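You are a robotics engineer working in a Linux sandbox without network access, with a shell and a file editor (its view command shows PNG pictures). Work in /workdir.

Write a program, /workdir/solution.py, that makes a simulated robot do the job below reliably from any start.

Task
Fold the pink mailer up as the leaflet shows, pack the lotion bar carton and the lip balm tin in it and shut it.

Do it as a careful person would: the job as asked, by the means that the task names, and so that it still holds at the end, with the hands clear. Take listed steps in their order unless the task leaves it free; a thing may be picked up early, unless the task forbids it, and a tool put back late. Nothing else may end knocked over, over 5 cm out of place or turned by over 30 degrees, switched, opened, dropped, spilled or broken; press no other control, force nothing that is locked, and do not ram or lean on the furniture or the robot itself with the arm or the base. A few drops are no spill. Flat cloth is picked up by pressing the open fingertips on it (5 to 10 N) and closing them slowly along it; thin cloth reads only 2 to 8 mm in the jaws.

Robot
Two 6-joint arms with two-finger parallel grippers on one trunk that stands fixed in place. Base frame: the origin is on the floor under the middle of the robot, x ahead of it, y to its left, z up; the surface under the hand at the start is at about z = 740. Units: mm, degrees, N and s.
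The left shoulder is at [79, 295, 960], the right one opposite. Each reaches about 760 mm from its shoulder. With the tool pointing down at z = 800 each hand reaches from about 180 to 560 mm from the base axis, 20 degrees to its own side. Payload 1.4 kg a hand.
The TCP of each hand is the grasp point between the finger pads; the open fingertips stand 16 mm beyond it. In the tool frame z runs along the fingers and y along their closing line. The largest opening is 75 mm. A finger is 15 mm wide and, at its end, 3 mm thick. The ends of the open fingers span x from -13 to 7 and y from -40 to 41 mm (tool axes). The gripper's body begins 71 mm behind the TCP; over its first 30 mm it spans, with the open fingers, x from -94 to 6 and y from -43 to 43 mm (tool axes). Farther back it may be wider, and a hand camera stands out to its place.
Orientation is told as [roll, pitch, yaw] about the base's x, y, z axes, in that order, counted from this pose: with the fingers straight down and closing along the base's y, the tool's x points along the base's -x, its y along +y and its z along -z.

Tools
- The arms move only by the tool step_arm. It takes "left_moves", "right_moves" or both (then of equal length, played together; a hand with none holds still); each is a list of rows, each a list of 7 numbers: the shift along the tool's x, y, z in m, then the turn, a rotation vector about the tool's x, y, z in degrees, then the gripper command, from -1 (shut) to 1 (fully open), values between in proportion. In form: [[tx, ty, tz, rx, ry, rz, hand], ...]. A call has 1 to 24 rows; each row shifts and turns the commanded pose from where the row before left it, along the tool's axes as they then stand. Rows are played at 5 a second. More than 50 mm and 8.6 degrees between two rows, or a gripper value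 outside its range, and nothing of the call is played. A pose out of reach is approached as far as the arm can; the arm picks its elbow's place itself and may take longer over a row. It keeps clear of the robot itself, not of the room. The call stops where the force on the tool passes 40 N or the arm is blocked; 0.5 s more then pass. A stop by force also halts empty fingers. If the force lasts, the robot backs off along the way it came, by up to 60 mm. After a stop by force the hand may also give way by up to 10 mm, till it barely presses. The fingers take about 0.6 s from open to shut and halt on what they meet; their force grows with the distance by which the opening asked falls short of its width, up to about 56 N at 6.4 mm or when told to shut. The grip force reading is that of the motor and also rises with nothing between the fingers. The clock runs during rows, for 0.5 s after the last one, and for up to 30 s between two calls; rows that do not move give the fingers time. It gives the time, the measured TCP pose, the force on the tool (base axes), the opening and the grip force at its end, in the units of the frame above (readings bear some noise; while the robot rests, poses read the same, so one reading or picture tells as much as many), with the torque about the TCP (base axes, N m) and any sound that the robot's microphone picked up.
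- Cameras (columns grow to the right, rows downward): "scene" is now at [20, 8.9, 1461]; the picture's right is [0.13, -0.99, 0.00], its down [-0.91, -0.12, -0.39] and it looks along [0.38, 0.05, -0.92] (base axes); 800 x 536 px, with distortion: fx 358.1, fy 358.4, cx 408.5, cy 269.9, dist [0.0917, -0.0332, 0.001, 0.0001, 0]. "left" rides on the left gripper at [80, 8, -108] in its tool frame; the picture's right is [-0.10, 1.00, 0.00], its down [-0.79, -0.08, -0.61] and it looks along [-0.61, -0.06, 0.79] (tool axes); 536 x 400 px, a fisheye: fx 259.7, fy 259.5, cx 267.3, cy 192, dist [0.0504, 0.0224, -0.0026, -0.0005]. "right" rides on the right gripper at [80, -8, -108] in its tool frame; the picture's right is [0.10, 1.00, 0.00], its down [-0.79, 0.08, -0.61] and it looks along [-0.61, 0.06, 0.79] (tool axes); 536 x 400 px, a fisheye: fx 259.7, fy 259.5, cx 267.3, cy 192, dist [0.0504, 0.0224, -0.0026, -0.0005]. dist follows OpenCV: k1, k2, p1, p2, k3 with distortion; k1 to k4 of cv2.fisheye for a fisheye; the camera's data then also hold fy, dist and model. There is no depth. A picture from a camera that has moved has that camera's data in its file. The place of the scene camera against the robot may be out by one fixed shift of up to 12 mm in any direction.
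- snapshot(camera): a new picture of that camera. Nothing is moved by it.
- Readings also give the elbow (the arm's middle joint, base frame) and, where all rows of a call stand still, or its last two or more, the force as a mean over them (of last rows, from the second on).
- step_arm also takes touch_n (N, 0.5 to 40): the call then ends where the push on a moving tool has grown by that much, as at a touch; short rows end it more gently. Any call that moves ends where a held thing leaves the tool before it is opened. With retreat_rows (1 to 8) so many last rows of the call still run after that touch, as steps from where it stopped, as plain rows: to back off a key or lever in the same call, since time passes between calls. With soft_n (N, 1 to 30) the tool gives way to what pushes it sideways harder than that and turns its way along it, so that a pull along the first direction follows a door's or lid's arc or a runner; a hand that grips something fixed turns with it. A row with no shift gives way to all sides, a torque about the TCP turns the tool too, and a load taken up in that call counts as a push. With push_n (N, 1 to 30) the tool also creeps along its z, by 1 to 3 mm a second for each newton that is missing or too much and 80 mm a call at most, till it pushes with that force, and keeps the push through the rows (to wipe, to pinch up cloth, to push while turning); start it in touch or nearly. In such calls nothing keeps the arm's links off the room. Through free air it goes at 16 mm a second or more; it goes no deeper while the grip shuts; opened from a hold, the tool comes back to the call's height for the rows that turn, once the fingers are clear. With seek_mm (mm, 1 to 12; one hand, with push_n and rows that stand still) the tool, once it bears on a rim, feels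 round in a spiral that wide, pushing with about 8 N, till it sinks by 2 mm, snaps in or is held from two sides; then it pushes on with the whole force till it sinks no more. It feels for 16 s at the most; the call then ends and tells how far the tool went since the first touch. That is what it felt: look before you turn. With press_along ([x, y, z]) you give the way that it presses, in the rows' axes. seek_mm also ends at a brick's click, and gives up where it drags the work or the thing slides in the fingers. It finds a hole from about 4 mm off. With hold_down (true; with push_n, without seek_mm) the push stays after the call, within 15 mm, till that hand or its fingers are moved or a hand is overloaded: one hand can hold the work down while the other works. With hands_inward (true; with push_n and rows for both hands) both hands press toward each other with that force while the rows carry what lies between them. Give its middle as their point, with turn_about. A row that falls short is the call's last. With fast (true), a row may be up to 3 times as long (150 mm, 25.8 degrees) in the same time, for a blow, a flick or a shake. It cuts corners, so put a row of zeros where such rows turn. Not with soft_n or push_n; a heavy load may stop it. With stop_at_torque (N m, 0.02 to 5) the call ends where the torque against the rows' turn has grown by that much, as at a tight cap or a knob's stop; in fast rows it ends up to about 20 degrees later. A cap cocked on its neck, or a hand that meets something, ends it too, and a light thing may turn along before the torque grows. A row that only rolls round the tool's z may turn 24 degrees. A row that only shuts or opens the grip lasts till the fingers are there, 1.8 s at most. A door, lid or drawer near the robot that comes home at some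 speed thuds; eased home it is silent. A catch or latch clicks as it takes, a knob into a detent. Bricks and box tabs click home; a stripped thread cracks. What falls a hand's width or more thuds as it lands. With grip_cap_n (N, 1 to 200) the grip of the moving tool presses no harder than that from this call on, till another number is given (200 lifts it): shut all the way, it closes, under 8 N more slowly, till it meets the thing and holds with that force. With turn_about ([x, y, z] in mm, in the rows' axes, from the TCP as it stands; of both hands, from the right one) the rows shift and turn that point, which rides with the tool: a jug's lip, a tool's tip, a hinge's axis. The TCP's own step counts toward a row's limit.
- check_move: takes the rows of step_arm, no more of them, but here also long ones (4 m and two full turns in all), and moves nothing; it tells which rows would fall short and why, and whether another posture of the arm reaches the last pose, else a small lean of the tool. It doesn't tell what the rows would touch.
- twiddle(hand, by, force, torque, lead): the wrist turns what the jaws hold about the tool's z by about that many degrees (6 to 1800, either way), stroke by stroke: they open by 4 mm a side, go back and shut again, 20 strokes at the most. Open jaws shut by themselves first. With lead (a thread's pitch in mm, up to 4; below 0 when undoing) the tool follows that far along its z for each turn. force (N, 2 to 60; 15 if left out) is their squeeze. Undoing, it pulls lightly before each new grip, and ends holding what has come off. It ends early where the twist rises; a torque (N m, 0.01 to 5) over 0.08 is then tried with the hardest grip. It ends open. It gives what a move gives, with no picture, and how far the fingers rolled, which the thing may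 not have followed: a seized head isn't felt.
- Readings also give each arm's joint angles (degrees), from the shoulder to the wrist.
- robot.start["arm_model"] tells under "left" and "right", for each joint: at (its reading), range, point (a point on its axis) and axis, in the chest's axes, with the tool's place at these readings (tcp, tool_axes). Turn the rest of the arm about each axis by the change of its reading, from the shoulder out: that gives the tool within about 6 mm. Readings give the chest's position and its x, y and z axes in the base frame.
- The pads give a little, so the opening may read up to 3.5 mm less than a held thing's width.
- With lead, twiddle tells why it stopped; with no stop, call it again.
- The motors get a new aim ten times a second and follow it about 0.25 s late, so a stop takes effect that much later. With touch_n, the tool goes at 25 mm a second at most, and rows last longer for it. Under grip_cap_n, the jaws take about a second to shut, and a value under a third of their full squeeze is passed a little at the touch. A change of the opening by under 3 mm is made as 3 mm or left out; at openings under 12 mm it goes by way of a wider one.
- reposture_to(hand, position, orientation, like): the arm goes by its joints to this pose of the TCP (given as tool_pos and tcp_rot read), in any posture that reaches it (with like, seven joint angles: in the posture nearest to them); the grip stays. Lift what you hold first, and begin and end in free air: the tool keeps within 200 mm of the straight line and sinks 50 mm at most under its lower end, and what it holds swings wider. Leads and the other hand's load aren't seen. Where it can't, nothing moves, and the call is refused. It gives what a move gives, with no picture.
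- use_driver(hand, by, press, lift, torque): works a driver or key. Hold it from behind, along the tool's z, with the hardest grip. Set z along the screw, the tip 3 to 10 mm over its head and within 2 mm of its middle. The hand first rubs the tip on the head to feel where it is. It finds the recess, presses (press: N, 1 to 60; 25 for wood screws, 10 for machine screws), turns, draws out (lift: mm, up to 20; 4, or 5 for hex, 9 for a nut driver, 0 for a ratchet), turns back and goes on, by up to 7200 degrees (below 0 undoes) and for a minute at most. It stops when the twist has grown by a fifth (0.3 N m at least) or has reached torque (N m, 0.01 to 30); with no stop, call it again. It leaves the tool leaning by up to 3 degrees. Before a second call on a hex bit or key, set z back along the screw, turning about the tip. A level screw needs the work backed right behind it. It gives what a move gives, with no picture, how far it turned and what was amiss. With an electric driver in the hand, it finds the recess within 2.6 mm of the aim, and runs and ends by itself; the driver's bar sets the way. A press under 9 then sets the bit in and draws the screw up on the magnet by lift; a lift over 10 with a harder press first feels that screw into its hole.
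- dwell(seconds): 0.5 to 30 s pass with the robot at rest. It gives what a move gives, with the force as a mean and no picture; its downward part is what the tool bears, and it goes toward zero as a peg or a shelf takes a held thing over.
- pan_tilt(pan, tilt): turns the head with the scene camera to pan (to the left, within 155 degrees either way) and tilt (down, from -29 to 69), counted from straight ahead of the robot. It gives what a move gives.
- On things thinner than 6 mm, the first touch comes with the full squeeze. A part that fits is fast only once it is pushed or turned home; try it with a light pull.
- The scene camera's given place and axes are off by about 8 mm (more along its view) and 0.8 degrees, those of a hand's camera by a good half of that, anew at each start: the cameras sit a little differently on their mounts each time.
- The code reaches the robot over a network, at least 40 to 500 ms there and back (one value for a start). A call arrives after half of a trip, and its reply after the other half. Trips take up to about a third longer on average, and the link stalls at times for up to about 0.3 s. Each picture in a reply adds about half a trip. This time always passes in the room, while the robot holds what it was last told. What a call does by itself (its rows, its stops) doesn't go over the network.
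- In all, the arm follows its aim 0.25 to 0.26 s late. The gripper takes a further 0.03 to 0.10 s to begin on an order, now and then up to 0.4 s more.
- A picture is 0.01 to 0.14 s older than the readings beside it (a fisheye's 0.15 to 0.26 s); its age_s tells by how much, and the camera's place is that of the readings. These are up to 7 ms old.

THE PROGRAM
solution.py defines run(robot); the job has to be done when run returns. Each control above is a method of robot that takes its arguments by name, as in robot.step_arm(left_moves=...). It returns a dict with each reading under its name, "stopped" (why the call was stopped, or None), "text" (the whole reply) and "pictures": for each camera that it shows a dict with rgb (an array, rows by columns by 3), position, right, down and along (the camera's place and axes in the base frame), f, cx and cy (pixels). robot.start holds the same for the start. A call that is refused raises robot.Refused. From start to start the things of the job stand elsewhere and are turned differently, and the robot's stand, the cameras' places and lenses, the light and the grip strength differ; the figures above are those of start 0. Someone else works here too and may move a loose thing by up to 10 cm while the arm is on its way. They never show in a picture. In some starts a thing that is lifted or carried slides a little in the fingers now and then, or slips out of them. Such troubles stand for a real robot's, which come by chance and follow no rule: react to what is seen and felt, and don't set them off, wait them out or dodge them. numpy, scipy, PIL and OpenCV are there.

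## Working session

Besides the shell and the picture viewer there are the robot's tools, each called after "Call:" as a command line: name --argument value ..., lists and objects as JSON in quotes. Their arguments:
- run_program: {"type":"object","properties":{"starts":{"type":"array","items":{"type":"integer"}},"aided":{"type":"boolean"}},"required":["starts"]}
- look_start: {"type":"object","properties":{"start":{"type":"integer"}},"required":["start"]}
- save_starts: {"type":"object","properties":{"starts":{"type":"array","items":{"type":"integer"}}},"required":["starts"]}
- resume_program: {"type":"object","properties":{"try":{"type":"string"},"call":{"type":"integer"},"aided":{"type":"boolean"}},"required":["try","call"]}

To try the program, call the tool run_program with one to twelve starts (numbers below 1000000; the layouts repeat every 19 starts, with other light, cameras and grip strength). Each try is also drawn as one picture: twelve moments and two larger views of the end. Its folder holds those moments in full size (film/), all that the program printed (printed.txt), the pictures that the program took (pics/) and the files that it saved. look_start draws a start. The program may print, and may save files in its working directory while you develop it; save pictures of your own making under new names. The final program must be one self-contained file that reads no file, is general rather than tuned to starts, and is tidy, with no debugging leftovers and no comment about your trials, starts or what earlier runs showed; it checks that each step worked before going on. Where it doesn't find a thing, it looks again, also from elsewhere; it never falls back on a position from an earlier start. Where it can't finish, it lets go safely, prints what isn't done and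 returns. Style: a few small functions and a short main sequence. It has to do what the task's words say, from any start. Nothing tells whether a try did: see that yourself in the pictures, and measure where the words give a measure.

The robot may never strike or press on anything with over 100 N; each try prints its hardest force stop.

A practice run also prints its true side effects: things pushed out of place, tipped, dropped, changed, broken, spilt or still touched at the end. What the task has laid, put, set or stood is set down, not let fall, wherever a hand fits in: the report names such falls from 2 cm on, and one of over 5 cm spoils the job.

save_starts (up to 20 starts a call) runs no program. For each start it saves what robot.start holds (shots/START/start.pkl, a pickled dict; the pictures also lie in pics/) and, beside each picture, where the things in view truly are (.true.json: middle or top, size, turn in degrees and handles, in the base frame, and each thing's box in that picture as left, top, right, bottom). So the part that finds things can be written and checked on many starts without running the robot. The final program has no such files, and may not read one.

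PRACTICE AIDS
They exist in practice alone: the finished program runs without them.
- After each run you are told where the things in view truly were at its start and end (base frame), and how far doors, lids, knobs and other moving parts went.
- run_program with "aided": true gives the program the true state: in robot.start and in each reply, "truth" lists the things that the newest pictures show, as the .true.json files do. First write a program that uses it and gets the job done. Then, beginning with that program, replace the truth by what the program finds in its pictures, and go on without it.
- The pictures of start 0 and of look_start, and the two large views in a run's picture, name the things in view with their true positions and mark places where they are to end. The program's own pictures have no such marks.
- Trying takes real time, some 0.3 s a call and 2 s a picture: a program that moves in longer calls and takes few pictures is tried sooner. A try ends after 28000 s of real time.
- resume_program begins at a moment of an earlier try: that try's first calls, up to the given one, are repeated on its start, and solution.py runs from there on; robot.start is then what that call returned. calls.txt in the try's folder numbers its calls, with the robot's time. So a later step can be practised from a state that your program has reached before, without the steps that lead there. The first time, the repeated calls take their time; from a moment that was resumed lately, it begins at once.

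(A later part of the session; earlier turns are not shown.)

Call:
run_program --starts '[38,43,45,47,50,53]' --aided true

```text
start 38: the program ran to its end; ended at 1079 s after 522 calls; force stops 0; side effects: none; picture: runs/081_start38/film.png
truly, at the start (base frame, mm): pink mailer middle [286.0, 73.0, 741.0], turned -77.0 degrees; lotion bar carton middle [354.0, 320.0, 749.0], turned -67.0 degrees; pink mailer inside top [290.0, 74.0, 743.0], turned -77.0 degrees; lip balm tin middle [362.0, -288.0, 748.0], turned -95.0 degrees; pink mailer right wall top middle [321.0, -76.0, 741.0], turned to -0.0 degrees (shut 90.0, open 0.0); pink mailer right inner wall middle [328.0, -108.0, 741.0], turned to -0.0 degrees (shut 90.0, open 0.0); pink mailer right outer wall middle [313.0, -43.0, 741.0], turned to -0.0 degrees (shut 90.0, open 0.0); pink mailer right back ear middle [389.0, -14.0, 741.0], turned to 0.0 degrees (shut 90.0, open 0.0); pink mailer right front ear middle [232.0, -50.0, 741.0], turned to -0.0 degrees (shut 90.0, open 0.0); pink mailer right lid wing middle [467.0, 13.0, 741.0], turned to 0.0 degrees (shut 90.0, open 0.0); pink mailer back wall middle [366.0, 91.0, 741.0], turned to -0.0 degrees (shut 90.0, open 0.0); pink mailer front wall middle [206.0, 54.0, 741.0], turned to 0.0 degrees (shut 90.0, open 0.0); pink mailer lid middle [444.0, 110.0, 741.0], turned to -0.0 degrees (shut 90.0, open 0.0); pink mailer left inner wall middle [244.0, 254.0, 741.0], turned to -0.0 degrees (shut 90.0, open 0.0); pink mailer left outer wall middle [259.0, 189.0, 741.0], turned to -0.0 degrees (shut 90.0, open 0.0); pink mailer left back ear middle [340.0, 196.0, 741.0], turned to 0.0 degrees (shut 90.0, open 0.0)
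truly, at the end (base frame, mm): pink mailer right wall top middle [401.0, -97.0, 803.0], turned to 90.3 degrees (shut 90.0, open 0.0); pink mailer left wall top middle [406.0, 73.0, 802.0], turned to 90.6 degrees (shut 90.0, open 0.0); pink mailer right outer wall middle [401.0, -100.0, 772.0], turned to 89.5 degrees (shut 90.0, open 0.0); pink mailer left outer wall middle [406.0, 77.0, 772.0], turned to 89.6 degrees (shut 90.0, open 0.0); pink mailer right inner wall middle [401.0, -93.0, 773.0], turned to 89.1 degrees (shut 90.0, open 0.0); pink mailer left inner wall middle [406.0, 70.0, 773.0], turned to 88.7 degrees (shut 90.0, open 0.0); pink mailer lid middle [404.0, -12.0, 800.0], turned to 91.4 degrees (shut 90.0, open 0.0); pink mailer front wall middle [352.0, -10.0, 772.0], turned to 89.2 degrees (shut 90.0, open 0.0); mailer leaflet middle [691.0, 115.0, 873.0], turned -81.0 degrees
truly, parts that move: pink mailer right wall top turns from 90 (shut) to 0 (open) degrees: -0 at the start, -0 to 98.7 on the way, 90.3 at the end; pink mailer right inner wall turns from 90 (shut) to 0 (open) degrees: -0 at the start, -0 to 108.2 on the way, 89.1 at the end; pink mailer right outer wall turns from 90 (shut) to 0 (open) degrees: -0 at the start, -0 to 90.4 on the way, 89.5 at the end; pink mailer right back ear turns from 90 (shut) to 0 (open) degrees: 0 at the start, -60.3 to 172 on the way, 89.4 at the end; pink mailer right front ear turns from 90 (shut) to 0 (open) degrees: -0 at the start, -23.4 to 172 on the way, 89.4 at the end; pink mailer right lid wing turns from 90 (shut) to 0 (open) degrees: 0 at the start, 0 to 172 on the way, 103.2 at the end; pink mailer back wall turns from 90 (shut) to 0 (open) degrees: -0 at the start, -0 to 157.5 on the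 way, 91.2 at the end; pink mailer front wall turns from 90 (shut) to 0 (open) degrees: 0 at the start, 0 to 147.2 on the way, 89.2 at the end

start 43: the program ran to its end; ended at 973 s after 497 calls; force stops 2, the hardest at 40 N; side effects: none; picture: runs/081_start43/film.png
truly, at the start (base frame, mm): pink mailer middle [448.0, -75.0, 741.0], turned -62.0 degrees; lotion bar carton middle [542.0, 263.0, 749.0], turned -123.0 degrees; pink mailer inside top [452.0, -73.0, 743.0], turned -62.0 degrees; lip balm tin middle [557.0, -346.0, 748.0], turned -69.0 degrees; pink mailer left inner wall middle [362.0, 90.0, 741.0], turned to -0.0 degrees (shut 90.0, open 0.0); pink mailer right front ear middle [426.0, -208.0, 741.0], turned to -0.0 degrees (shut 90.0, open 0.0)
truly, at the end (base frame, mm): pink mailer right wall top middle [410.0, -89.0, 803.0], turned to 90.0 degrees (shut 90.0, open 0.0); pink mailer left wall top middle [420.0, 81.0, 802.0], turned to 90.6 degrees (shut 90.0, open 0.0); pink mailer right outer wall middle [410.0, -93.0, 772.0], turned to 89.5 degrees (shut 90.0, open 0.0); pink mailer left outer wall middle [421.0, 84.0, 772.0], turned to 89.6 degrees (shut 90.0, open 0.0); pink mailer right inner wall middle [411.0, -86.0, 773.0], turned to 89.3 degrees (shut 90.0, open 0.0); pink mailer left inner wall middle [420.0, 77.0, 773.0], turned to 88.8 degrees (shut 90.0, open 0.0); pink mailer lid middle [416.0, -4.0, 800.0], turned to 91.4 degrees (shut 90.0, open 0.0); pink mailer front wall middle [364.0, -1.0, 772.0], turned to 89.2 degrees (shut 90.0, open 0.0)
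truly, parts that move: pink mailer left inner wall turns from 90 (shut) to 0 (open) degrees: -0 at the start, -0 to 103.2 on the way, 88.8 at the end; pink mailer right front ear turns from 90 (shut) to 0 (open) degrees: -0 at the start, -22.1 to 172 on the way, 89.4 at the end; pink mailer left wall top turns from 90 (shut) to 0 (open) degrees: -0 at the start, -0.5 to 98.3 on the way, 90.6 at the end; pink mailer left outer wall turns from 90 (shut) to 0 (open) degrees: -0 at the start, -0.1 to 90.4 on the way, 89.6 at the end; pink mailer left back ear turns from 90 (shut) to 0 (open) degrees: 0 at the start, -53.1 to 172 on the way, 89.5 at the end; pink mailer left lid wing turns from 90 (shut) to 0 (open) degrees: 0 at the start, 0 to 172 on the way, 99.3 at the end; pink mailer right inner wall turns from 90 (shut) to 0 (open) degrees: -0 at the start, -0 to 105.8 on the way, 89.3 at the end; pink mailer right wall top turns from 90 (shut) to 0 (open) degrees: -0 at the start, -0 to 98.6 on the way, 90 at the end

start 45: the program ran to its end; ended at 908 s after 480 calls; force stops 0; side effects: none; picture: runs/081_start45/film.png
truly, at the start (base frame, mm): pink mailer middle [451.0, -112.0, 741.0], turned -119.0 degrees; lotion bar carton middle [564.0, 212.0, 749.0], turned -99.0 degrees; pink mailer inside top [454.0, -114.0, 743.0], turned -119.0 degrees; lip balm tin middle [575.0, -368.0, 748.0], turned -84.0 degrees; pink mailer right inner wall middle [360.0, -274.0, 741.0], turned to -0.0 degrees (shut 90.0, open 0.0); pink mailer right wall top middle [376.0, -245.0, 741.0], turned to -0.0 degrees (shut 90.0, open 0.0); pink mailer right outer wall middle [393.0, -216.0, 741.0], turned to -0.0 degrees (shut 90.0, open 0.0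); pink mailer right back ear middle [469.0, -245.0, 741.0], turned to 0.0 degrees (shut 90.0, open 0.0)
truly, at the end (base frame, mm): pink mailer right wall top middle [388.0, -86.0, 803.0], turned to 90.4 degrees (shut 90.0, open 0.0); pink mailer left wall top middle [401.0, 84.0, 802.0], turned to 91.3 degrees (shut 90.0, open 0.0); pink mailer right outer wall middle [388.0, -90.0, 772.0], turned to 89.5 degrees (shut 90.0, open 0.0); pink mailer left outer wall middle [402.0, 87.0, 772.0], turned to 89.6 degrees (shut 90.0, open 0.0); pink mailer right inner wall middle [389.0, -82.0, 773.0], turned to 89.0 degrees (shut 90.0, open 0.0); pink mailer left inner wall middle [401.0, 80.0, 773.0], turned to 88.1 degrees (shut 90.0, open 0.0); pink mailer lid middle [395.0, -1.0, 800.0], turned to 91.4 degrees (shut 90.0, open 0.0); pink mailer front wall middle [343.0, 3.0, 772.0], turned to 89.2 degrees (shut 90.0, open 0.0)
truly, parts that move: pink mailer right inner wall turns from 90 (shut) to 0 (open) degrees: -0 at the start, -0 to 106.5 on the way, 89 at the end; pink mailer right wall top turns from 90 (shut) to 0 (open) degrees: -0 at the start, -0.5 to 98.7 on the way, 90.4 at the end; pink mailer right outer wall turns from 90 (shut) to 0 (open) degrees: -0 at the start, -0.1 to 90.4 on the way, 89.5 at the end; pink mailer right back ear turns from 90 (shut) to 0 (open) degrees: 0 at the start, -44.3 to 171.7 on the way, 89.4 at the end; pink mailer right front ear turns from 90 (shut) to 0 (open) degrees: -0 at the start, -19.9 to 171.7 on the way, 89.4 at the end; pink mailer right lid wing turns from 90 (shut) to 0 (open) degrees: 0 at the start, 0 to 172 on the way, 103.3 at the end; pink mailer back wall turns from 90 (shut) to 0 (open) degrees: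 -0 at the start, -0 to 153.3 on the way, 91.2 at the end; pink mailer front wall turns from 90 (shut) to 0 (open) degrees: 0 at the start, 0 to 145.8 on the way, 89.2 at the end

start 47: the program ran to its end; ended at 968 s after 558 calls; force stops 0; side effects: none; picture: runs/081_start47/film.png
truly, at the start (base frame, mm): pink mailer middle [376.0, 88.0, 741.0], turned -115.0 degrees; lotion bar carton middle [458.0, 422.0, 749.0], turned -90.0 degrees; pink mailer inside top [380.0, 86.0, 743.0], turned -115.0 degrees; lip balm tin middle [448.0, -248.0, 748.0], turned -100.0 degrees; pink mailer right inner wall middle [298.0, -81.0, 741.0], turned to -0.0 degrees (shut 90.0, open 0.0); pink mailer right wall top middle [312.0, -51.0, 741.0], turned to -0.0 degrees (shut 90.0, open 0.0); pink mailer right outer wall middle [326.0, -20.0, 741.0], turned to -0.0 degrees (shut 90.0, open 0.0); pink mailer right front ear middle [258.0, 24.0, 741.0], turned to -0.0 degrees (shut 90.0, open 0.0); pink mailer right back ear middle [404.0, -44.0, 741.0], turned to 0.0 degrees (shut 90.0, open 0.0); pink mailer front wall middle [302.0, 122.0, 741.0], turned to 0.0 degrees (shut 90.0, open 0.0); pink mailer right lid wing middle [482.0, -71.0, 741.0], turned to 0.0 degrees (shut 90.0, open 0.0); pink mailer back wall middle [451.0, 53.0, 741.0], turned to -0.0 degrees (shut 90.0, open 0.0); pink mailer lid middle [523.0, 19.0, 741.0], turned to -0.0 degrees (shut 90.0, open 0.0); pink mailer left front ear middle [348.0, 219.0, 741.0], turned to -0.0 degrees (shut 90.0, open 0.0); pink mailer left outer wall middle [426.0, 196.0, 741.0], turned to -0.0 degrees (shut 90.0, open 0.0); pink mailer left back ear middle [494.0, 151.0, 741.0], turned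 to 0.0 degrees (shut 90.0, open 0.0)
truly, at the end (base frame, mm): pink mailer left wall top middle [399.0, 78.0, 802.0], turned to 94.1 degrees (shut 90.0, open 0.0); pink mailer right wall top middle [386.0, -92.0, 802.0], turned to 91.7 degrees (shut 90.0, open 0.0); pink mailer left outer wall middle [400.0, 81.0, 772.0], turned to 89.6 degrees (shut 90.0, open 0.0); pink mailer right outer wall middle [386.0, -95.0, 772.0], turned to 89.6 degrees (shut 90.0, open 0.0); pink mailer left inner wall middle [399.0, 74.0, 772.0], turned to 85.2 degrees (shut 90.0, open 0.0); pink mailer right inner wall middle [387.0, -88.0, 773.0], turned to 87.6 degrees (shut 90.0, open 0.0); pink mailer lid middle [393.0, -7.0, 800.0], turned to 91.4 degrees (shut 90.0, open 0.0); pink mailer front wall middle [341.0, -3.0, 772.0], turned to 89.2 degrees (shut 90.0, open 0.0); mailer leaflet middle [774.0, 26.0, 873.0], turned -101.0 degrees
truly, parts that move: pink mailer right inner wall turns from 90 (shut) to 0 (open) degrees: -0 at the start, -0 to 109.2 on the way, 87.6 at the end; pink mailer right wall top turns from 90 (shut) to 0 (open) degrees: -0 at the start, -0.5 to 98.8 on the way, 91.7 at the end; pink mailer right outer wall turns from 90 (shut) to 0 (open) degrees: -0 at the start, -0 to 90.4 on the way, 89.6 at the end; pink mailer right front ear turns from 90 (shut) to 0 (open) degrees: -0 at the start, -20.4 to 169.2 on the way, 89.4 at the end; pink mailer right back ear turns from 90 (shut) to 0 (open) degrees: 0 at the start, -48.9 to 172 on the way, 89.4 at the end; pink mailer front wall turns from 90 (shut) to 0 (open) degrees: 0 at the start, 0 to 146 on the way, 89.2 at the end; pink mailer right lid wing turns from 90 (shut) to 0 (open) degrees: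 0 at the start, 0 to 172 on the way, 103.3 at the end; pink mailer back wall turns from 90 (shut) to 0 (open) degrees: -0 at the start, -0 to 153.8 on the way, 91.2 at the end
Trouble: the box could not be held by its side
Trouble: the box could not be held by its side

start 50: the program ran to its end; ended at 1125 s after 513 calls; force stops 0; side effects: none; picture: runs/081_start50/film.png
truly, at the start (base frame, mm): pink mailer middle [332.0, -109.0, 741.0], turned -82.0 degrees; lotion bar carton middle [442.0, 267.0, 749.0], turned -100.0 degrees; pink mailer inside top [336.0, -108.0, 743.0], turned -82.0 degrees; lip balm tin middle [446.0, -362.0, 748.0], turned -123.0 degrees; pink mailer left inner wall middle [305.0, 75.0, 741.0], turned to -0.0 degrees (shut 90.0, open 0.0); pink mailer left wall top middle [310.0, 43.0, 741.0], turned to -0.0 degrees (shut 90.0, open 0.0); pink mailer left outer wall middle [315.0, 9.0, 741.0], turned to -0.0 degrees (shut 90.0, open 0.0); pink mailer left front ear middle [237.0, -14.0, 741.0], turned to -0.0 degrees (shut 90.0, open 0.0); pink mailer left back ear middle [396.0, 9.0, 741.0], turned to 0.0 degrees (shut 90.0, open 0.0); pink mailer front wall middle [251.0, -120.0, 741.0], turned to 0.0 degrees (shut 90.0, open 0.0); pink mailer back wall middle [413.0, -97.0, 741.0], turned to -0.0 degrees (shut 90.0, open 0.0); pink mailer left lid wing middle [478.0, 13.0, 741.0], turned to 0.0 degrees (shut 90.0, open 0.0); pink mailer right inner wall middle [358.0, -293.0, 741.0], turned to -0.0 degrees (shut 90.0, open 0.0); pink mailer lid middle [492.0, -86.0, 741.0], turned to -0.0 degrees (shut 90.0, open 0.0); pink mailer right front ear middle [267.0, -227.0, 741.0], turned to -0.0 degrees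 (shut 90.0, open 0.0); pink mailer right wall top middle [353.0, -260.0, 741.0], turned to -0.0 degrees (shut 90.0, open 0.0)
truly, at the end (base frame, mm): pink mailer right wall top middle [404.0, -99.0, 803.0], turned to 90.2 degrees (shut 90.0, open 0.0); pink mailer left wall top middle [422.0, 70.0, 802.0], turned to 91.7 degrees (shut 90.0, open 0.0); pink mailer right outer wall middle [403.0, -103.0, 772.0], turned to 89.5 degrees (shut 90.0, open 0.0); pink mailer left outer wall middle [422.0, 73.0, 772.0], turned to 89.6 degrees (shut 90.0, open 0.0); pink mailer right inner wall middle [404.0, -96.0, 773.0], turned to 89.2 degrees (shut 90.0, open 0.0); pink mailer left inner wall middle [421.0, 66.0, 773.0], turned to 87.7 degrees (shut 90.0, open 0.0); pink mailer lid middle [413.0, -15.0, 800.0], turned to 91.4 degrees (shut 90.0, open 0.0); pink mailer front wall middle [361.0, -9.0, 772.0], turned to 89.2 degrees (shut 90.0, open 0.0); mailer leaflet middle [722.0, -66.0, 873.0], turned -83.0 degrees
truly, parts that move: pink mailer left inner wall turns from 90 (shut) to 0 (open) degrees: -0 at the start, -0 to 109.2 on the way, 87.7 at the end; pink mailer left wall top turns from 90 (shut) to 0 (open) degrees: -0 at the start, -0.5 to 98.3 on the way, 91.7 at the end; pink mailer left outer wall turns from 90 (shut) to 0 (open) degrees: -0 at the start, -0 to 90.6 on the way, 89.6 at the end; pink mailer left front ear turns from 90 (shut) to 0 (open) degrees: -0 at the start, -21.6 to 172 on the way, 89.4 at the end; pink mailer left back ear turns from 90 (shut) to 0 (open) degrees: 0 at the start, -51.5 to 172 on the way, 89.5 at the end; pink mailer front wall turns from 90 (shut) to 0 (open) degrees: 0 at the start, 0 to 146.4 on the way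, 89.2 at the end; pink mailer back wall turns from 90 (shut) to 0 (open) degrees: -0 at the start, -0 to 154.4 on the way, 91.2 at the end; pink mailer left lid wing turns from 90 (shut) to 0 (open) degrees: 0 at the start, 0 to 172 on the way, 99.5 at the end

start 53: the program ran to its end; ended at 1004 s after 516 calls; force stops 2, the hardest at 40 N; side effects: none; picture: runs/081_start53/film.png
truly, at the start (base frame, mm): pink mailer middle [343.0, 109.0, 741.0], turned -117.0 degrees; lotion bar carton middle [438.0, 383.0, 749.0], turned -123.0 degrees; pink mailer inside top [346.0, 107.0, 743.0], turned -117.0 degrees; lip balm tin middle [441.0, -247.0, 748.0], turned -92.0 degrees; pink mailer left front ear middle [319.0, 241.0, 741.0], turned to -0.0 degrees (shut 90.0, open 0.0); pink mailer left inner wall middle [426.0, 275.0, 741.0], turned to -0.0 degrees (shut 90.0, open 0.0); pink mailer left wall top middle [412.0, 245.0, 741.0], turned to -0.0 degrees (shut 90.0, open 0.0); pink mailer left outer wall middle [396.0, 215.0, 741.0], turned to -0.0 degrees (shut 90.0, open 0.0)
truly, at the end (base frame, mm): pink mailer middle [335.0, -34.0, 741.0], turned -82.0 degrees; lotion bar carton middle [338.0, -9.0, 752.0], turned 176.0 degrees; lip balm tin middle [325.0, -81.0, 751.0], turned -75.0 degrees; pink mailer right lid wing middle [388.0, -99.0, 857.0], turned to 103.6 degrees (shut 90.0, open 0.0); pink mailer right wall top middle [346.0, -118.0, 803.0], turned to 90.0 degrees (shut 90.0, open 0.0); pink mailer left lid wing middle [377.0, 70.0, 853.0], turned to 24.3 degrees (shut 90.0, open 0.0); pink mailer tuck flap middle [391.0, -26.0, 914.0], turned to 70.3 degrees (shut 90.0, open 0.0); pink mailer right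 outer wall middle [347.0, -122.0, 772.0], turned to 89.5 degrees (shut 90.0, open 0.0); pink mailer right inner wall middle [346.0, -115.0, 773.0], turned to 89.3 degrees (shut 90.0, open 0.0); pink mailer lid middle [399.0, -25.0, 851.0], turned to -15.6 degrees (shut 90.0, open 0.0); pink mailer left wall top middle [323.0, 50.0, 803.0], turned to 90.2 degrees (shut 90.0, open 0.0); pink mailer left outer wall middle [323.0, 54.0, 772.0], turned to 89.5 degrees (shut 90.0, open 0.0); pink mailer back wall middle [386.0, -27.0, 772.0], turned to 89.9 degrees (shut 90.0, open 0.0); pink mailer left inner wall middle [323.0, 47.0, 773.0], turned to 89.1 degrees (shut 90.0, open 0.0); pink mailer left front ear middle [294.0, 46.0, 771.0], turned to 89.4 degrees (shut 90.0, open 0.0); pink mailer front wall middle [283.0, -41.0, 772.0], turned to 89.5 degrees (shut 90.0, open 0.0)
truly, parts that move: pink mailer left front ear turns from 90 (shut) to 0 (open) degrees: -0 at the start, -22.5 to 172 on the way, 89.4 at the end; pink mailer left inner wall turns from 90 (shut) to 0 (open) degrees: -0 at the start, -0 to 105.8 on the way, 89.1 at the end; pink mailer left wall top turns from 90 (shut) to 0 (open) degrees: -0 at the start, -0 to 98.6 on the way, 90.2 at the end; pink mailer left outer wall turns from 90 (shut) to 0 (open) degrees: -0 at the start, -0 to 90.4 on the way, 89.5 at the end; pink mailer front wall turns from 90 (shut) to 0 (open) degrees: 0 at the start, 0 to 146.7 on the way, 89.5 at the end; pink mailer left back ear turns from 90 (shut) to 0 (open) degrees: 0 at the start, -52.2 to 172 on the way, 89.5 at the end; pink mailer back wall turns from 90 (shut) to 0 (open) degrees: -0 at the start, -0 to 155.2 on the way, 89.9 at the end; pink mailer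 right front ear turns from 90 (shut) to 0 (open) degrees: -0 at the start, -22.5 to 170.5 on the way, 89.4 at the end
```

```bash
cd /workdir; for s in 38 53; do echo == $s; grep -E "WATCH|PRINT|STOP|ITEM|hover off|DONE|lib|Failed|blank" runs/081_start$s/out.txt | sed 's/WATCH //; s/  */ /g' | cut -c1-150; done
```

```text
== 38
blank [296.1 83.8 740. 0. 0. 13.3]
blank [296.1 83.8 740. 0. 0. 13.3]
blank [296.2 83.9 740. 0. 0. 13.3]
ITEM left [393.8 350. -67.7] [362.9 331.3 -66.7]
 hover off [ 4.2 -35.1 1. ]
 hover off [ 1.8 1. -0.6]
ITEM left [392.4 390.2 0.4] [391.7 389.4 0.3]
ITEM right [ 374.2 -277. 0. ] [ 373.7 -276.7 -94.7]
 hover off [ 3.2 -2.8 0. ]
ITEM right [ 390.8 -307.7 0. ] [ 390.8 -307.6 -94.7]
111 fetch-lid 0.5 0.0 0.1 q0.66 0s
123 fetch-lid 0.4 -0.1 0.0 B11-0 q0.76 1s
131 raise-back 0.3 -0.4 -0.3 lid10-10 q0.85 1s
147 raise-back 0.5 0.0 -0.4 Lbe-33+34 Rbe-33+34 q0.74 1s
160 after-raise-back 0.8 0.2 -0.1 F23-2 B95-2 Lbe-33+34 Rbe-33+34 q0.83 2s
184 after-stand-front -0.9 0.4 0.1 F85+2 Lfe-8+8 Rfe-8+8 Lbe-33+34 Rbe-33+34 q0.79 2s
188 fold-ears -0.2 -0.6 0.1 Lfe-8+8 Rfe-8+8 Lbe-33+34 Rbe-33+34 q0.74 1s
228 after-fold-ears 0.3 -0.6 0.1 F80-12 B88-9 Lfe92+4 Rfe-8+8 Lbe103+4 Rbe-33+34 q0.88 4s
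232 fold-ears 0.6 0.3 -0.0 Lfe90+9 Rfe-8+8 Lbe103+6 Rbe-33+34 q0.75 1s
264 after-fold-ears 0.4 -0.1 -0.1 F68+0 B80-12 Lfe90+5 Rfe93+4 Lbe100+4 Rbe90+6 q0.95 5s
274 close-side 0.2 -0.3 -0.2 Lfe90+5 Rfe90+8 Rbe90+6 q0.93 1s
280 close-side 0.5 -1.8 -0.3 B92+1 lid-12+1 Lfe90+4 Rfe90+9 Rbe90+5 q0.86 2s
289 close-side -0.5 -2.0 0.6 B89-5 lid-11-5 Lfe90+5 Rfe90+9 Lbe91+12 Rbe90+5 Lt98-19 Li41+9 q0.77 1s
 STOP stopped in row 5 (left hand): the held thing left the tool; the commanded pose is now the measured one
306 after-close-side -0.3 -0.8 0.4 B84+5 lid-16+5 Lfe89+6 Rfe85+15 Lbe89+13 Rbe90+9 Lo89-1 Lt90-23 Li88+10 q0.93 4s
316 close-side -0.3 -0.6 0.6 lid-13+3 Rfe85+15 Rbe90+10 q0.86 1s
325 close-side -1.1 -2.5 1.4 lid-9-13 Rfe89+12 Rbe89+11 Rt98-19 q0.67 1s
 STOP stopped in row 4 (right hand): the held thing left the tool; the commanded pose is now the measured one
343 after-close-side -0.1 0.7 -0.1 lid-23+12 Rfe89+11 Rbe89+11 Ro89-1 Rt90+22 Ri89-16 q0.92 3s
ITEM left [392.2 390.1 0.5] [391.7 389.4 0.3]
 hover off [0.4 2.3 0.2]
359 put-in 0.1 0.7 -0.2 q0.88 1s
ITEM left [431.9 33.7 0.5] [423.3 32.6 -0.7]
380 pack -0.5 -0.0 0.4 q0.93 2s
ITEM right [ 390.9 -307.7 0. ] [ 390.8 -307.6 -94.7]
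 hover off [ 3.9 -3. 0. ]
397 put-in -0.1 -0.5 0.5 q0.91 1s
ITEM right [425.9 -26.2 0. ] [423.6 -25.4 -95.7]
412 pack -0.1 -0.0 -0.2 q0.94 2s
420 fold-flaps 0.3 1.0 -0.4 lid-10+4 q0.90 1s
446 fold-flaps -0.1 0.0 -0.7 Rw172+6 q0.94 0s
462 after-fold-flaps 0.1 -0.4 -0.5 tuck72-2 Lw99+5 Rw103+5 q0.93 5s
488 close-lid -0.7 -0.7 -0.2 lid40-0 tuck72-1 Lw99+5 Rw103+5 q0.96 2s
517 after-close-lid -0.9 -0.5 0.0 lid91-3 Lw99+4 Rw103+5 q0.98 2s
521 shut -9.8 -0.3 -1.7 F0+88 B0+88 lid0+91 tuck0+120 Lfe0+90 Rfe0+90 Lbe0+90 Rbe0+90 Lo0+90 Ro0+90 Lt0+90 Rt0+90 Li0+90 Ri0+90 Lw0+68 Rw0+91 q0.98 6s
DONE
== 53
blank [357.6 104.1 740. 0. 0. -27.3]
blank [357.6 104.1 740. 0. 0. -27.3]
blank [357.6 104.1 740. 0. 0. -27.3]
ITEM left [457.2 378.7 56. ] [ 453.9 378.1 -123.3]
 hover off [ 25.5 -53.9 -6.2]
 hover off [5.9 1.2 1.6]
ITEM left [507. 392.9 0.7] [ 503. 392.8 -179.3]
ITEM right [ 452.3 -252.6 0. ] [ 453.9 -252. -92.3]
 hover off [ 1.5 -1.1 0. ]
ITEM right [ 441.6 -300. 0. ] [ 443.7 -299.9 -92.3]
109 fetch-lid 0.2 0.1 0.0 q0.86 0s
121 fetch-lid 0.1 0.2 0.0 B9-1 q0.86 1s
132 raise-back 0.5 -0.6 -0.2 B72+4 lid9-13 q0.82 1s
148 raise-back 0.2 -0.8 -0.1 lid-15+5 Lbe-28+28 Rbe-28+28 q0.73 1s
161 after-raise-back 0.7 -0.4 -0.4 F23-2 B95-5 Lbe-28+28 Rbe-28+28 q0.86 3s
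190 after-stand-front -0.4 -0.3 -0.5 F85+2 Lfe-8+8 Rfe-8+8 Lbe-28+28 Rbe-28+28 q0.81 2s
194 fold-ears -0.6 -1.4 -0.5 F84+3 Lfe-8+8 Rfe-8+8 Lbe-28+28 Rbe-28+28 q0.80 1s
226 after-fold-ears -0.5 -0.4 -0.5 F87-18 B83-7 Lfe93+8 Rfe-8+8 Lbe90+7 Rbe-28+28 q0.89 4s
230 fold-ears -0.6 0.4 -0.5 Lfe93+11 Rfe-8+8 Lbe90+8 Rbe-28+28 q0.80 1s
262 after-fold-ears -0.4 -0.5 -0.3 F68+0 B77-10 Lfe93+7 Rfe92+4 Lbe90+6 Rbe87+4 q0.94 3s
269 close-side -0.4 -0.6 -0.4 Lfe93+7 Rfe92+5 Lbe90+5 Rbe87+7 q0.91 1s
275 close-side 0.0 -0.9 -0.4 B90+1 lid-12+1 Lfe93+8 Rfe92+8 Lbe90+8 Rbe87+9 q0.91 2s
284 close-side -0.8 -1.4 0.4 Lfe91+9 Rfe91+8 Lbe89+9 Rbe87+9 Lt98-19 Li43+7 q0.76 1s
 STOP stopped in row 5 (left hand): the held thing left the tool; the commanded pose is now the measured one
 STOP stopped in row 7 (right hand): the force on the tool passed its limit at 40 N (the readings are from after the stop); the commanded pose is now 
 STOP stopped in row 2 (right hand): the force on the tool passed its limit at 40 N (the readings are from after the stop); the commanded pose is now 
 STOP stopped in row 5 (left hand): the held thing left the tool; the commanded pose is now the measured one
304 after-close-side -0.3 -1.1 0.1 Lfe89+12 Rfe89+13 Lbe89+9 Rbe87+11 Lo89-1 Lt90-18 Li89+31 q0.95 4s
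314 close-side -0.7 -1.4 0.3 lid-13+4 Rfe89+13 Rbe87+10 q0.91 1s
323 close-side -0.4 -2.5 -0.3 lid-9-11 Rfe89+14 Rbe89+8 Rt98-19 Ri45+5 q0.64 1s
 STOP stopped in row 5 (right hand): the held thing left the tool; the commanded pose is now the measured one
342 after-close-side -0.5 0.3 -0.6 lid-20+9 Rfe89+14 Rbe89+8 Ro89-1 Rt90+22 Ri89-16 q0.94 4s
ITEM left [506.6 392.9 0.6] [ 503. 392.8 -179.3]
 hover off [ 0.9 0.6 -0.6]
359 put-in -0.1 -0.0 -0.8 q0.92 1s
ITEM left [434.8 33.9 -0.8] [428.3 34.2 179.7]
379 pack -0.7 -0.5 -0.3 q0.94 1s
ITEM right [ 441.5 -300. 0. ] [ 443.7 -299.9 -92.3]
 hover off [ 2.2 -2.8 0. ]
393 put-in -0.3 -0.8 -0.1 q0.92 1s
ITEM right [434.2 -27.1 0. ] [433. -26.9 -93.3]
409 pack -0.3 -0.2 -0.7 q0.95 1s
417 fold-flaps -0.5 -0.1 -0.5 lid-10+5 q0.92 1s
443 fold-flaps -0.3 -0.5 -0.1 lid-9+4 Rw172+6 q0.93 1s
459 after-fold-flaps -0.4 -1.1 -0.6 lid-14+3 tuck70-4 Lw24+3 Rw103+4 q0.94 5s
471 fold-flaps -0.3 0.2 -0.3 lid-13+3 tuck70-4 Lw24+153 Rw103+6 q0.82 1s
487 after-fold-flaps -0.5 -0.5 -0.3 tuck70-2 Lw24+2 Rw103+5 q0.98 4s
499 fold-flaps -0.7 0.5 -0.7 tuck70-4 Lw24+153 Rw103+3 q0.86 1s
515 after-fold-flaps -1.0 0.4 -0.8 tuck70-2 Lw24+2 Rw103+6 q0.97 3s
File "/workdir/dev/lib.py", line 150, in fold | mark(body,action.__name__+side[0],box); _fold(body,box,action,side,least) | File "m_main.py", line 40,
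lib.Failed: not folded: left wing
```

```bash
cd /workdir && sed -n '/WATCH 417/,/WATCH 487/p' runs/081_start53/out.txt | grep -v "sweep" | cut -c1-140; echo; sed -n '/WATCH 446/,/WATCH 462/p' runs/081_start38/out.txt | cut -c1-140; for s in 38 43 45 47 50; do echo $s; grep -E "side held|close-lid|WATCH.*shut|^down" runs/081_start$s/out.txt | tail -n +3| cut -c1-110; done
```

```text
WATCH 417 fold-flaps  -0.5  -0.1  -0.5 lid-10+5 q0.92 1s
behind tuck r [255.8 -17.  -23.8] err [-0.2 -2.   1.2] w 0.0 F=89.4 B=90.7 lid=-10.3 tuck=1.2 Lo=89.5 Lt=90.3 Li=89 Rbe=89.5 Rt=90.1 Ri=89.2
tuck in r [186.5 -14.8  35. ] err [-2.1  0.2  2.4] w 0.0 B=91 lid=-10.6 tuck=136 Lo=89.5 Lt=90.3 Li=89 Rbe=89.5 Ro=89.5 Rt=90.1 Ri=89.2 395 
behind wing r [ 153.  -120.   -14.1] err [-2.  -2.7  0.5] w 6.1 B=91 lid=-10.7 tuck=70.8 Lo=89.5 Lt=90.3 Li=89.1 Rbe=89.5 Ro=89.5 Rt=90.1 Ri
wing 0 r [ 153.1 -121.    -3.5] err [-1.9 -4.  -0.5] w 5.9 B=91.1 lid=-10.7 tuck=70.8 Lo=89.5 Lt=90.3 Li=89.1 Rbe=89.5 Ro=89.5 Rt=90.1 Ri=89
wing 25 r [ 153.9 -120.1   -1.2] err [-1.1 -7.8 -6.7] w 22.2 B=91.1 lid=-10.7 tuck=70.8 Lo=89.5 Lt=90.3 Li=89.1 Rbe=89.5 Ro=89.5 Rt=90.1 Ri=
wing 50 r [ 154.  -111.3    3.5] err [-1.  -9.3 -6.4] w 39.7 B=91.2 lid=-10.8 tuck=70.8 Lo=89.5 Lt=90.3 Li=89.1 Lw=0.4 Rbe=89.5 Ro=89.5 Rt=9
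wing 75 r [153.8 -93.3   9.1] err [-1.2 -6.2 -4.6] w 48.3 B=91.2 lid=-10.9 tuck=70.8 Lo=89.5 Lt=90.3 Li=89.1 Lw=0.4 Rbe=89.5 Ro=89.5 Rt=90.1
wing 100 r [153.7 -75.8   9.9] err [-1.3 -5.6 -4.5] w 48.3 B=91.2 lid=-10.9 tuck=70.8 Lo=89.5 Lt=90.3 Li=89.1 Lw=0.4 Rbe=89.5 Ro=89.5 Rt=90.
wing 120 r [151.3 -61.7  13.2] err [-3.7 -4.2  0.4] w 42.2 B=91.2 lid=-10.9 tuck=70.8 Lo=89.5 Lt=90.3 Li=89.1 Lw=0.4 Rbe=89.5 Ro=89.5 Rt=90.
wing 135 r [152.6 -51.7  13.5] err [-2.4 -2.3  2.4] w 33.2 B=91.1 lid=-10.9 tuck=70.8 Lo=89.5 Lt=90.3 Li=89.1 Lw=0.4 Rbe=89.5 Ro=89.5 Rt=90.
squeezed r [154.3 -52.6   6.1] err [-0.7  2.4  6.1] w 6.3 B=91.2 lid=-10.7 tuck=70.8 Lo=89.5 Lt=90.3 Li=89.1 Lw=0.5 Rbe=89.5 Ro=89.5 Rt=90.1
WATCH 443 fold-flaps  -0.3  -0.5  -0.1 lid-9+4 Rw172+6 q0.93 1s
behind wing l [151.4 120.9 -13.3] err [-3.6  3.5  1.2] w 6.3 B=90.9 lid=-9.7 tuck=70.8 Lo=89.5 Lt=90.3 Li=89.1 Lw=0.5 Rbe=89.5 Ro=89.5 Rt=90
wing 0 l [151.6 120.7  -6.2] err [-3.4  3.7 -3.2] w 6.3 B=90.9 lid=-9.6 tuck=70.8 Lo=89.5 Lt=90.3 Li=89.1 Lw=6.8 Rbe=89.5 Ro=89.5 Rt=90.1 Ri
wing 25 l [150.7 119.8   2.2] err [-4.3  7.4 -3.3] w 22.0 B=90.8 lid=-9.4 tuck=70.8 Lo=89.5 Lt=90.3 Li=89.1 Lw=15.4 Rbe=89.5 Ro=89.5 Rt=90.1
wing 50 l [152.2 113.1   2.1] err [-2.8 11.1 -7.8] w 39.7 B=90.7 lid=-9.6 tuck=70.8 Lo=89.5 Lt=90.3 Li=89.1 Lw=22.8 Rbe=89.5 Ro=89.5 Rt=90.1
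wing 75 l [152.6 100.9   1.8] err [ -2.4  13.8 -11.9] w 48.3 B=90.8 lid=-9.7 tuck=70.8 Lo=89.5 Lt=90.3 Li=89.1 Lw=40.2 Rbe=89.5 Ro=89.5 Rt=9
wing 100 l [150.9  90.2  -2.7] err [ -4.1  20.  -17.1] w 48.3 B=90.8 lid=-9.7 tuck=70.8 Lo=89.5 Lt=90.3 Li=89.1 Lw=52 Rbe=89.5 Ro=89.5 Rt=90
wing 120 l [151.3  79.   -9.5] err [ -3.7  21.5 -22.2] w 41.6 B=90.9 lid=-9.9 tuck=70.8 Lo=89.5 Lt=90.3 Li=89.1 Lw=26.8 Rbe=89.5 Ro=89.5 Rt=
wing 135 l [148.9  77.   -8.7] err [ -6.1  27.5 -19.8] w 33.2 B=90.8 lid=-10.3 tuck=70.8 Lo=89.5 Lt=90.3 Li=89.1 Lw=27.9 Rbe=89.5 Ro=89.5 Rt
squeezed l [107.8  74.3   7.2] err [-47.2  19.3   7.2] w 0.0 B=90.7 lid=-10.3 tuck=70.8 Lo=89.5 Lt=90.2 Li=89.1 Lw=24.6 Rbe=89.5 Ro=89.5 Rt=
WATCH 459 after-fold-flaps  -0.4  -1.1  -0.6 lid-14+3 tuck70-4 Lw24+3 Rw103+4 q0.94 5s
behind wing l [150.1 119.1 -13.6] err [-4.9  1.7  1. ] w 6.1 F=89.5 B=90.4 lid=-14.5 tuck=70.7 Lo=89.5 Lt=90.2 Li=89.1 Lw=24.4 Ro=89.5 Rt=90
wing 0 l [152.4 118.8  -4. ] err [-2.6  1.8 -1. ] w 6.1 F=89.5 B=90.4 lid=-14.5 tuck=70.7 Lo=89.5 Lt=90.2 Li=89.1 Lw=24.4 Ro=89.5 Rt=90.1 Ri
wing 25 l [150.3 117.2   4.5] err [-4.7  4.8 -1. ] w 22.0 F=89.5 B=90.4 lid=-14.5 tuck=70.7 Lo=89.5 Lt=90.2 Li=89.1 Lw=25 Ro=89.5 Rt=90.1 Ri
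wing 50 l [150.7 107.3   7.9] err [-4.3  5.3 -2. ] w 40.3 F=89.5 B=90.4 lid=-14.2 tuck=70.6 Lo=89.5 Lt=90.2 Li=89.1 Lw=27.1 Ro=89.5 Rt=90.1 
wing 75 l [150.5  90.5  11.5] err [-4.5  3.4 -2.2] w 48.3 F=89.5 B=90.5 lid=-13.8 tuck=70.6 Lo=89.5 Lt=90.2 Li=89.1 Lw=26.5 Ro=89.5 Rt=90.1 
wing 100 l [150.3  74.1  13. ] err [-4.7  3.9 -1.4] w 48.3 F=89.5 B=90.5 lid=-13.7 tuck=70.6 Lo=89.5 Lt=90.2 Li=89.1 Lw=25.5 Ro=89.5 Rt=90.1
wing 120 l [153.5  59.3  12.2] err [-1.5  1.8 -0.5] w 42.2 F=89.5 B=90.5 lid=-13.7 tuck=70.6 Lo=89.5 Lt=90.2 Li=89.1 Lw=24.6 Ro=89.5 Rt=90.1
wing 135 l [152.9  51.   10.7] err [-2.1  1.5 -0.4] w 33.2 F=89.5 B=90.5 lid=-13.7 tuck=70.6 Lo=89.5 Lt=90.2 Li=89.1 Lw=24.6 Ro=89.5 Rt=90.1
squeezed l [104.9  70.    1.7] err [-50.1  15.    1.7] w 0.0 F=89.5 B=90.5 lid=-13.7 tuck=70.6 Lo=89.5 Lt=90.2 Li=89.1 Lw=24.6 Ro=89.5 Rt=90
WATCH 471 fold-flaps  -0.3   0.2  -0.3 lid-13+3 tuck70-4 Lw24+153 Rw103+6 q0.82 1s
behind wing r [ 151.8 -118.1  -17.1] err [-3.2 -0.8 -2.5] w 5.5 B=90.5 lid=-13.7 Lfe=89.4 Lo=89.5 Lt=90.2 Li=89.1 Lw=24.6 Rfe=89.4 Ro=89.5 R
wing 0 r [ 153.1 -115.6   -4.4] err [-1.9  1.4 -1.4] w 5.5 B=90.5 lid=-13.7 Lfe=89.4 Lo=89.5 Lt=90.2 Li=89.1 Lw=24.6 Rfe=89.4 Ro=89.5 Rt=90.
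wing 25 r [ 151.9 -114.2    4.3] err [-3.1 -1.9 -1.2] w 22.0 B=90.5 lid=-13.7 Lfe=89.4 Lo=89.5 Lt=90.2 Li=89.1 Lw=24.6 Rfe=89.4 Ro=89.5 Rt=9
wing 50 r [ 152.  -105.7   10.7] err [-3.  -3.7  0.8] w 40.1 B=90.5 lid=-13.7 Lfe=89.4 Lo=89.5 Lt=90.2 Li=89.1 Lw=24.6 Rfe=89.4 Ro=89.5 Rt=9
wing 75 r [151.4 -89.3  14.4] err [-3.6 -2.2  0.8] w 48.1 B=90.5 lid=-13.7 tuck=70.6 Lo=89.5 Lt=90.2 Li=89.1 Lw=24.6 Rfe=89.4 Ro=89.5 Rt=90.
wing 100 r [151.2 -72.2  15.5] err [-3.8 -2.   1.1] w 48.1 B=90.5 lid=-13.7 tuck=70.6 Lo=89.5 Lt=90.2 Li=89.1 Lw=24.6 Rfe=89.4 Ro=89.5 Rt=90
wing 120 r [151.2 -58.6  12.5] err [-3.8 -1.1 -0.2] w 42.2 B=90.4 lid=-14.8 tuck=70.6 Lo=89.5 Lt=90.2 Li=89.1 Lw=24.6 Rfe=89.4 Ro=89.5 Rt=90
wing 135 r [152.5 -50.1  11. ] err [-2.5 -0.7 -0.1] w 32.7 B=90.4 lid=-14.4 tuck=70.5 Lo=89.5 Lt=90.2 Li=89.1 Lw=24.5 Rfe=89.4 Ro=89.5 Rt=90
squeezed r [154.9 -51.9   3.7] err [-0.1  3.1  3.7] w 4.2 B=90.2 lid=-13.2 tuck=70.5 Lfe=89.4 Lo=89.5 Lt=90.2 Li=89.1 Lw=24.5 Ro=89.5 Rt=90.
WATCH 487 after-fold-flaps  -0.5  -0.5  -0.3 tuck70-2 Lw24+2 Rw103+5 q0.98 4s

WATCH 446 fold-flaps  -0.1   0.0  -0.7 Rw172+6 q0.94 0s
behind wing l [152.  119.9 -13.9] err [-3.   2.5  0.7] w 6.2 B=90.6 lid=-11 tuck=72.8 Lbe=89.5 Lo=89.5 Lt=90.6 Rbe=89.5 Ro=89.5 Rt=90.3 Ri=8
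wing 0 l [146.3 119.5  -2.7] err [-8.7  2.5  0.3] w 6.2 B=90.6 lid=-11.1 tuck=72.8 Lbe=89.5 Lo=89.5 Lt=90.6 Lw=6.5 Rbe=89.4 Ro=89.5 Rt=90.3 
wing 25 l [146.3 118.8   1.7] err [-8.7  6.5 -3.8] w 21.4 B=90.6 lid=-11 tuck=72.8 Lbe=89.5 Lo=89.5 Lt=90.6 Lw=19.2 Rbe=89.4 Ro=89.5 Rt=90.3
wing 50 l [147.6 114.    2.3] err [-7.4 11.9 -7.6] w 40.2 B=90.6 lid=-11.1 tuck=72.8 Lbe=89.5 Lo=89.5 Lt=90.6 Lw=30.9 Rbe=89.5 Ro=89.5 Rt=90
wing 75 l [150.8  98.8   4.1] err [-4.2 11.7 -9.6] w 48.0 B=90.6 lid=-11.2 tuck=72.8 Lbe=89.5 Lo=89.5 Lt=90.6 Lw=55.8 Rbe=89.4 Ro=89.5 Rt=90
wing 100 l [146.8  80.1  11. ] err [-8.2  9.8 -3.4] w 48.0 lid=-11.2 tuck=72.8 Lbe=89.5 Lo=89.5 Lt=90.6 Li=88.7 Lw=92.9 Rbe=89.4 Ro=89.5 Rt=
wing 120 l [147.6  65.3  13.1] err [-7.4  7.8  0.3] w 42.1 lid=-11.2 tuck=72.8 Lbe=89.5 Lo=89.5 Lt=90.6 Li=88.7 Lw=118.7 Rbe=89.5 Ro=89.5 Rt
wing 135 l [148.1  56.4  11.3] err [-6.9  6.9  0.2] w 33.1 lid=-11.2 tuck=72.8 Lbe=89.5 Lo=89.5 Lt=90.6 Li=88.7 Lw=135.6 Rbe=89.4 Ro=89.5 Rt
squeezed l [146.7  54.8   4.6] err [-8.3 -0.2  4.6] w 5.1 lid=-11.4 tuck=72.8 Lbe=89.5 Lo=89.5 Lt=90.6 Li=88.7 Lw=172 Rbe=89.4 Ro=89.5 Rt=90
WATCH 462 after-fold-flaps   0.1  -0.4  -0.5 tuck72-2 Lw99+5 Rw103+5 q0.93 5s
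38
down l [ 52.8  48.4 134.5] err [-3.4  0.3  0.9] w 2.0 B=94.1 lid=-12.8 tuck=-0.9 Lbe=-33.5 Lo=0.8 Lw=1 Rfe=0.3
down l [-3.2  3.4  3.3] err [-3.2  3.4 -0.7] w 47.2 F=89.3 B=89.4 lid=-14.4 Lfe=89.4 Lbe=89.5 Lo=89.5 Lt=90.7 
down r [-0.2  0.4  5.7] err [-0.2  0.4  1.7] w 46.4 F=89.3 B=89.4 lid=-16.3 Lbe=89.5 Lo=89.5 Lt=90.7 Li=88.6 R
side held l [-13.3  86.8  67.7] err [-1.3  1.8 -1.8] w 59.7 F=89.5 B=90.2 lid=-15.1 tuck=72.7 Lfe=89.6 Lo=90.1
WATCH 488 close-lid  -0.7  -0.7  -0.2 lid40-0 tuck72-1 Lw99+5 Rw103+5 q0.96 2s
down r [-48.4  16.9  65.3] err [-1.8 -3.1 -2.9] w 58.9 l [-10.2  87.4  66.9] err [ 0.6  1.8 -2.6] w 59.7 F=89.
WATCH 517 after-close-lid  -0.9  -0.5   0.0 lid91-3 Lw99+4 Rw103+5 q0.98 2s
WATCH 521 shut  -9.8  -0.3  -1.7 F0+88 B0+88 lid0+91 tuck0+120 Lfe0+90 Rfe0+90 Lbe0+90 Rbe0+90 Lo0+90 Ro0+90 L
43
down l [-5.5  4.1  3.4] err [-5.5  4.1 -0.6] w 47.2 F=89.1 B=89.3 lid=-16.7 Lfe=89.4 Lo=89.5 Lt=90.6 Li=88.7 L
down r [-0.7  0.3  5.6] err [-0.7  0.3  1.6] w 46.2 F=89.2 B=89.4 lid=-16.7 Lo=89.5 Lt=90.6 Li=88.7 Rfe=89.4 R
side held l [-14.4  84.8  68.6] err [-2.4 -0.2 -0.9] w 59.8 F=89.5 B=90.5 lid=-15.6 tuck=70.8 Lo=90.4 Lt=90.6 
WATCH 465 close-lid  -0.2  -0.0   0.2 lid37-0 tuck70-2 Rw103+6 q0.99 2s
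down r [-46.2  16.1  65.6] err [ 0.3 -3.9 -2.5] w 59.0 l [-12.6  85.4  68.3] err [-2.  -0.3 -1.2] w 59.8 F=89.
WATCH 492 after-close-lid  -0.6  -0.4   0.2 lid91-4 Rw103+6 q0.98 2s
WATCH 496 shut -15.6  -1.8  -4.0 F0+88 B0+88 lid0+91 tuck0+119 Lfe0+90 Rfe0+90 Lbe0+90 Rbe0+90 Lo0+90 Ro0+90 L
45
down l [-2.7  2.2  3. ] err [-2.7  2.2 -1. ] w 47.0 F=89.1 B=89.3 lid=-16.3 Lfe=89.4 Lbe=89.4 Lo=89.5 Lt=91.4 
down r [-0.3  1.   4.7] err [-0.3  1.   0.7] w 46.2 F=89.3 B=89.3 lid=-18.2 Lo=89.5 Lt=91.4 Li=88 Rfe=89.4 Ro=
side held l [-11.6  85.3  68.5] err [ 0.4  0.3 -1. ] w 58.8 F=89.5 B=90.5 lid=-15.7 tuck=70.6 Lfe=90.1 Lo=90.4
WATCH 448 close-lid   0.1   0.8   0.2 lid37+1 tuck70-3 Rw103+5 q0.96 2s
down r [-45.1  17.9  64.9] err [ 1.4 -2.1 -3.3] w 59.2 l [-8.9 85.6 68.4] err [ 1.8 -0.3 -1.1] w 58.8 F=89.1 B
WATCH 475 after-close-lid   0.2  -0.5  -0.1 lid91-4 Rw103+5 q0.98 2s
WATCH 479 shut -18.3  -1.3  -4.3 F0+88 B0+88 lid0+91 tuck0+113 Lfe0+90 Rfe0+90 Lbe0+90 Rbe0+90 Lo0+90 Ro0+90 L
47
down l [-3.6  3.2  3.2] err [-3.6  3.2 -0.8] w 47.1 F=89.1 B=89.3 lid=-16.4 Lfe=89.4 Lbe=89.4 Lo=89.5 Lt=90.8 
down r [-0.7  1.2  5.1] err [-0.7  1.2  1.1] w 46.2 F=89.2 B=89.3 lid=-16.6 Lbe=89.4 Lo=89.5 Lt=90.8 Li=88.5 R
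side held l [-17.7  79.1  68.2] err [-5.7 -5.9 -1.3] w 59.4 F=89.5 B=90.7 lid=-15.8 tuck=71.1 Lfe=89.5 Lo=89.6
side held l [-12.4  87.9  67.7] err [-0.4 -0.1 -1.8] w 59.4 F=89.5 B=90.6 lid=-15.8 tuck=71.1 Lfe=89.7 Lo=90.2
side held l [-13.   82.8  69.3] err [-1.  -3.5 -0.2] w 59.4 F=89.5 B=90.6 lid=-15.8 tuck=71.1 Lfe=89.4 Lo=89.6
side held l [-12.9  87.7  67.8] err [-0.9 -0.5 -1.7] w 59.4 F=89.5 B=90.6 lid=-15.8 tuck=71.1 Lfe=89.4 Lo=89.6
WATCH 467 after-close-lid   0.5  -0.8  -0.4 lid-15+3 Lt94-4 Li85+5 Lw98+3 Rw103+5 q0.95 2s
side held l [-15.4  79.7  69. ] err [-3.4 -5.3 -0.5] w 59.4 F=89.5 B=90.6 lid=-15.8 tuck=71.1 Lfe=89.4 Lo=89.6
side held l [-38.8 116.2  19.3] err [-26.8  28.2 -50.2] w 59.4 F=89.5 B=90.6 lid=-15.8 Lfe=89.4 Lo=89.6 Lt=94 
side held l [-12.1  83.   67.8] err [-0.1 -2.  -1.7] w 59.4 F=89.5 B=90.6 lid=-15.9 tuck=71.1 Lfe=89.8 Lo=90.3
side held l [-43.2 110.6  21.6] err [-31.2  23.9 -47.9] w 59.4 F=89.5 B=90.6 lid=-15.9 Lfe=89.4 Lo=89.6 Lt=93.
WATCH 501 after-close-lid   0.3  -0.6   0.0 lid-15+3 Lt93-4 Li85+4 Rw103+4 q0.95 2s
side held l [-14.8  80.1  68.2] err [-2.8 -4.9 -1.3] w 59.4 F=89.5 B=90.6 lid=-15.9 tuck=71 Lfe=89.5 Lo=89.8 L
side held l [-13.4  86.1  68. ] err [-1.4 -1.9 -1.5] w 59.4 F=89.5 B=90.6 lid=-15.9 tuck=71 Lfe=90 Lo=90.4 Lt=
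WATCH 529 close-lid  -0.5  -1.1   0.2 lid38+0 tuck71-2 Lt94-4 Li85+5 Rw103+4 q0.97 2s
down r [-47.9  16.7  65.4] err [-1.4 -3.3 -2.8] w 59.4 l [-11.3  85.8  67.9] err [-0.6 -1.7 -1.6] w 59.4 F=89.
WATCH 553 after-close-lid  -1.0  -0.2   0.3 lid91-4 Lt94-4 Li85+5 Rw103+4 q0.99 2s
WATCH 557 shut -20.4  -1.9  -4.6 F0+88 B0+88 lid0+91 tuck0+114 Lfe0+90 Rfe0+90 Lbe0+90 Rbe0+90 Lo0+90 Ro0+90 L
50
down l [ 54.4  47.  137.9] err [-2.2 -1.1  2.4] w 2.2 B=95.3 lid=-13.9 tuck=-0.8 Lbe=-26.2 Lo=0.8 Lw=1 Rfe=0.6
down l [-3.   3.2  4.1] err [-3.   3.2  0.1] w 47.4 F=89.3 B=89.3 lid=-15.8 Lfe=89.4 Lbe=89.4 Lo=89.5 Lt=91.8 
down r [-1.4 -0.5  6.3] err [-1.4 -0.5  2.3] w 46.2 F=89.4 B=89.3 lid=-15.8 Lo=89.5 Lt=91.8 Li=87.6 Rfe=89.4 R
side held l [-8.9 86.1 69. ] err [ 3.1  1.1 -0.5] w 59.6 F=89.5 B=90.5 lid=-14 tuck=70.1 Lo=90.4 Lt=91.7 Li=87
WATCH 482 close-lid  -0.4   0.5  -0.1 lid37+1 tuck70-1 Rw103+6 q0.97 2s
down r [-46.4  17.1  65.2] err [ 0.1 -2.9 -3. ] w 60.7 l [-6.1 86.  69.2] err [ 4.1  0.5 -0.3] w 59.6 F=89.2 B
WATCH 508 after-close-lid  -0.4   0.1  -0.1 lid91-3 Rw103+6 q0.97 2s
WATCH 512 shut -19.0  -3.5  -6.2 F0+88 B0+88 lid0+91 tuck0+120 Lfe0+90 Rfe0+90 Lbe0+90 Rbe0+90 Lo0+90 Ro0+90 L
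```

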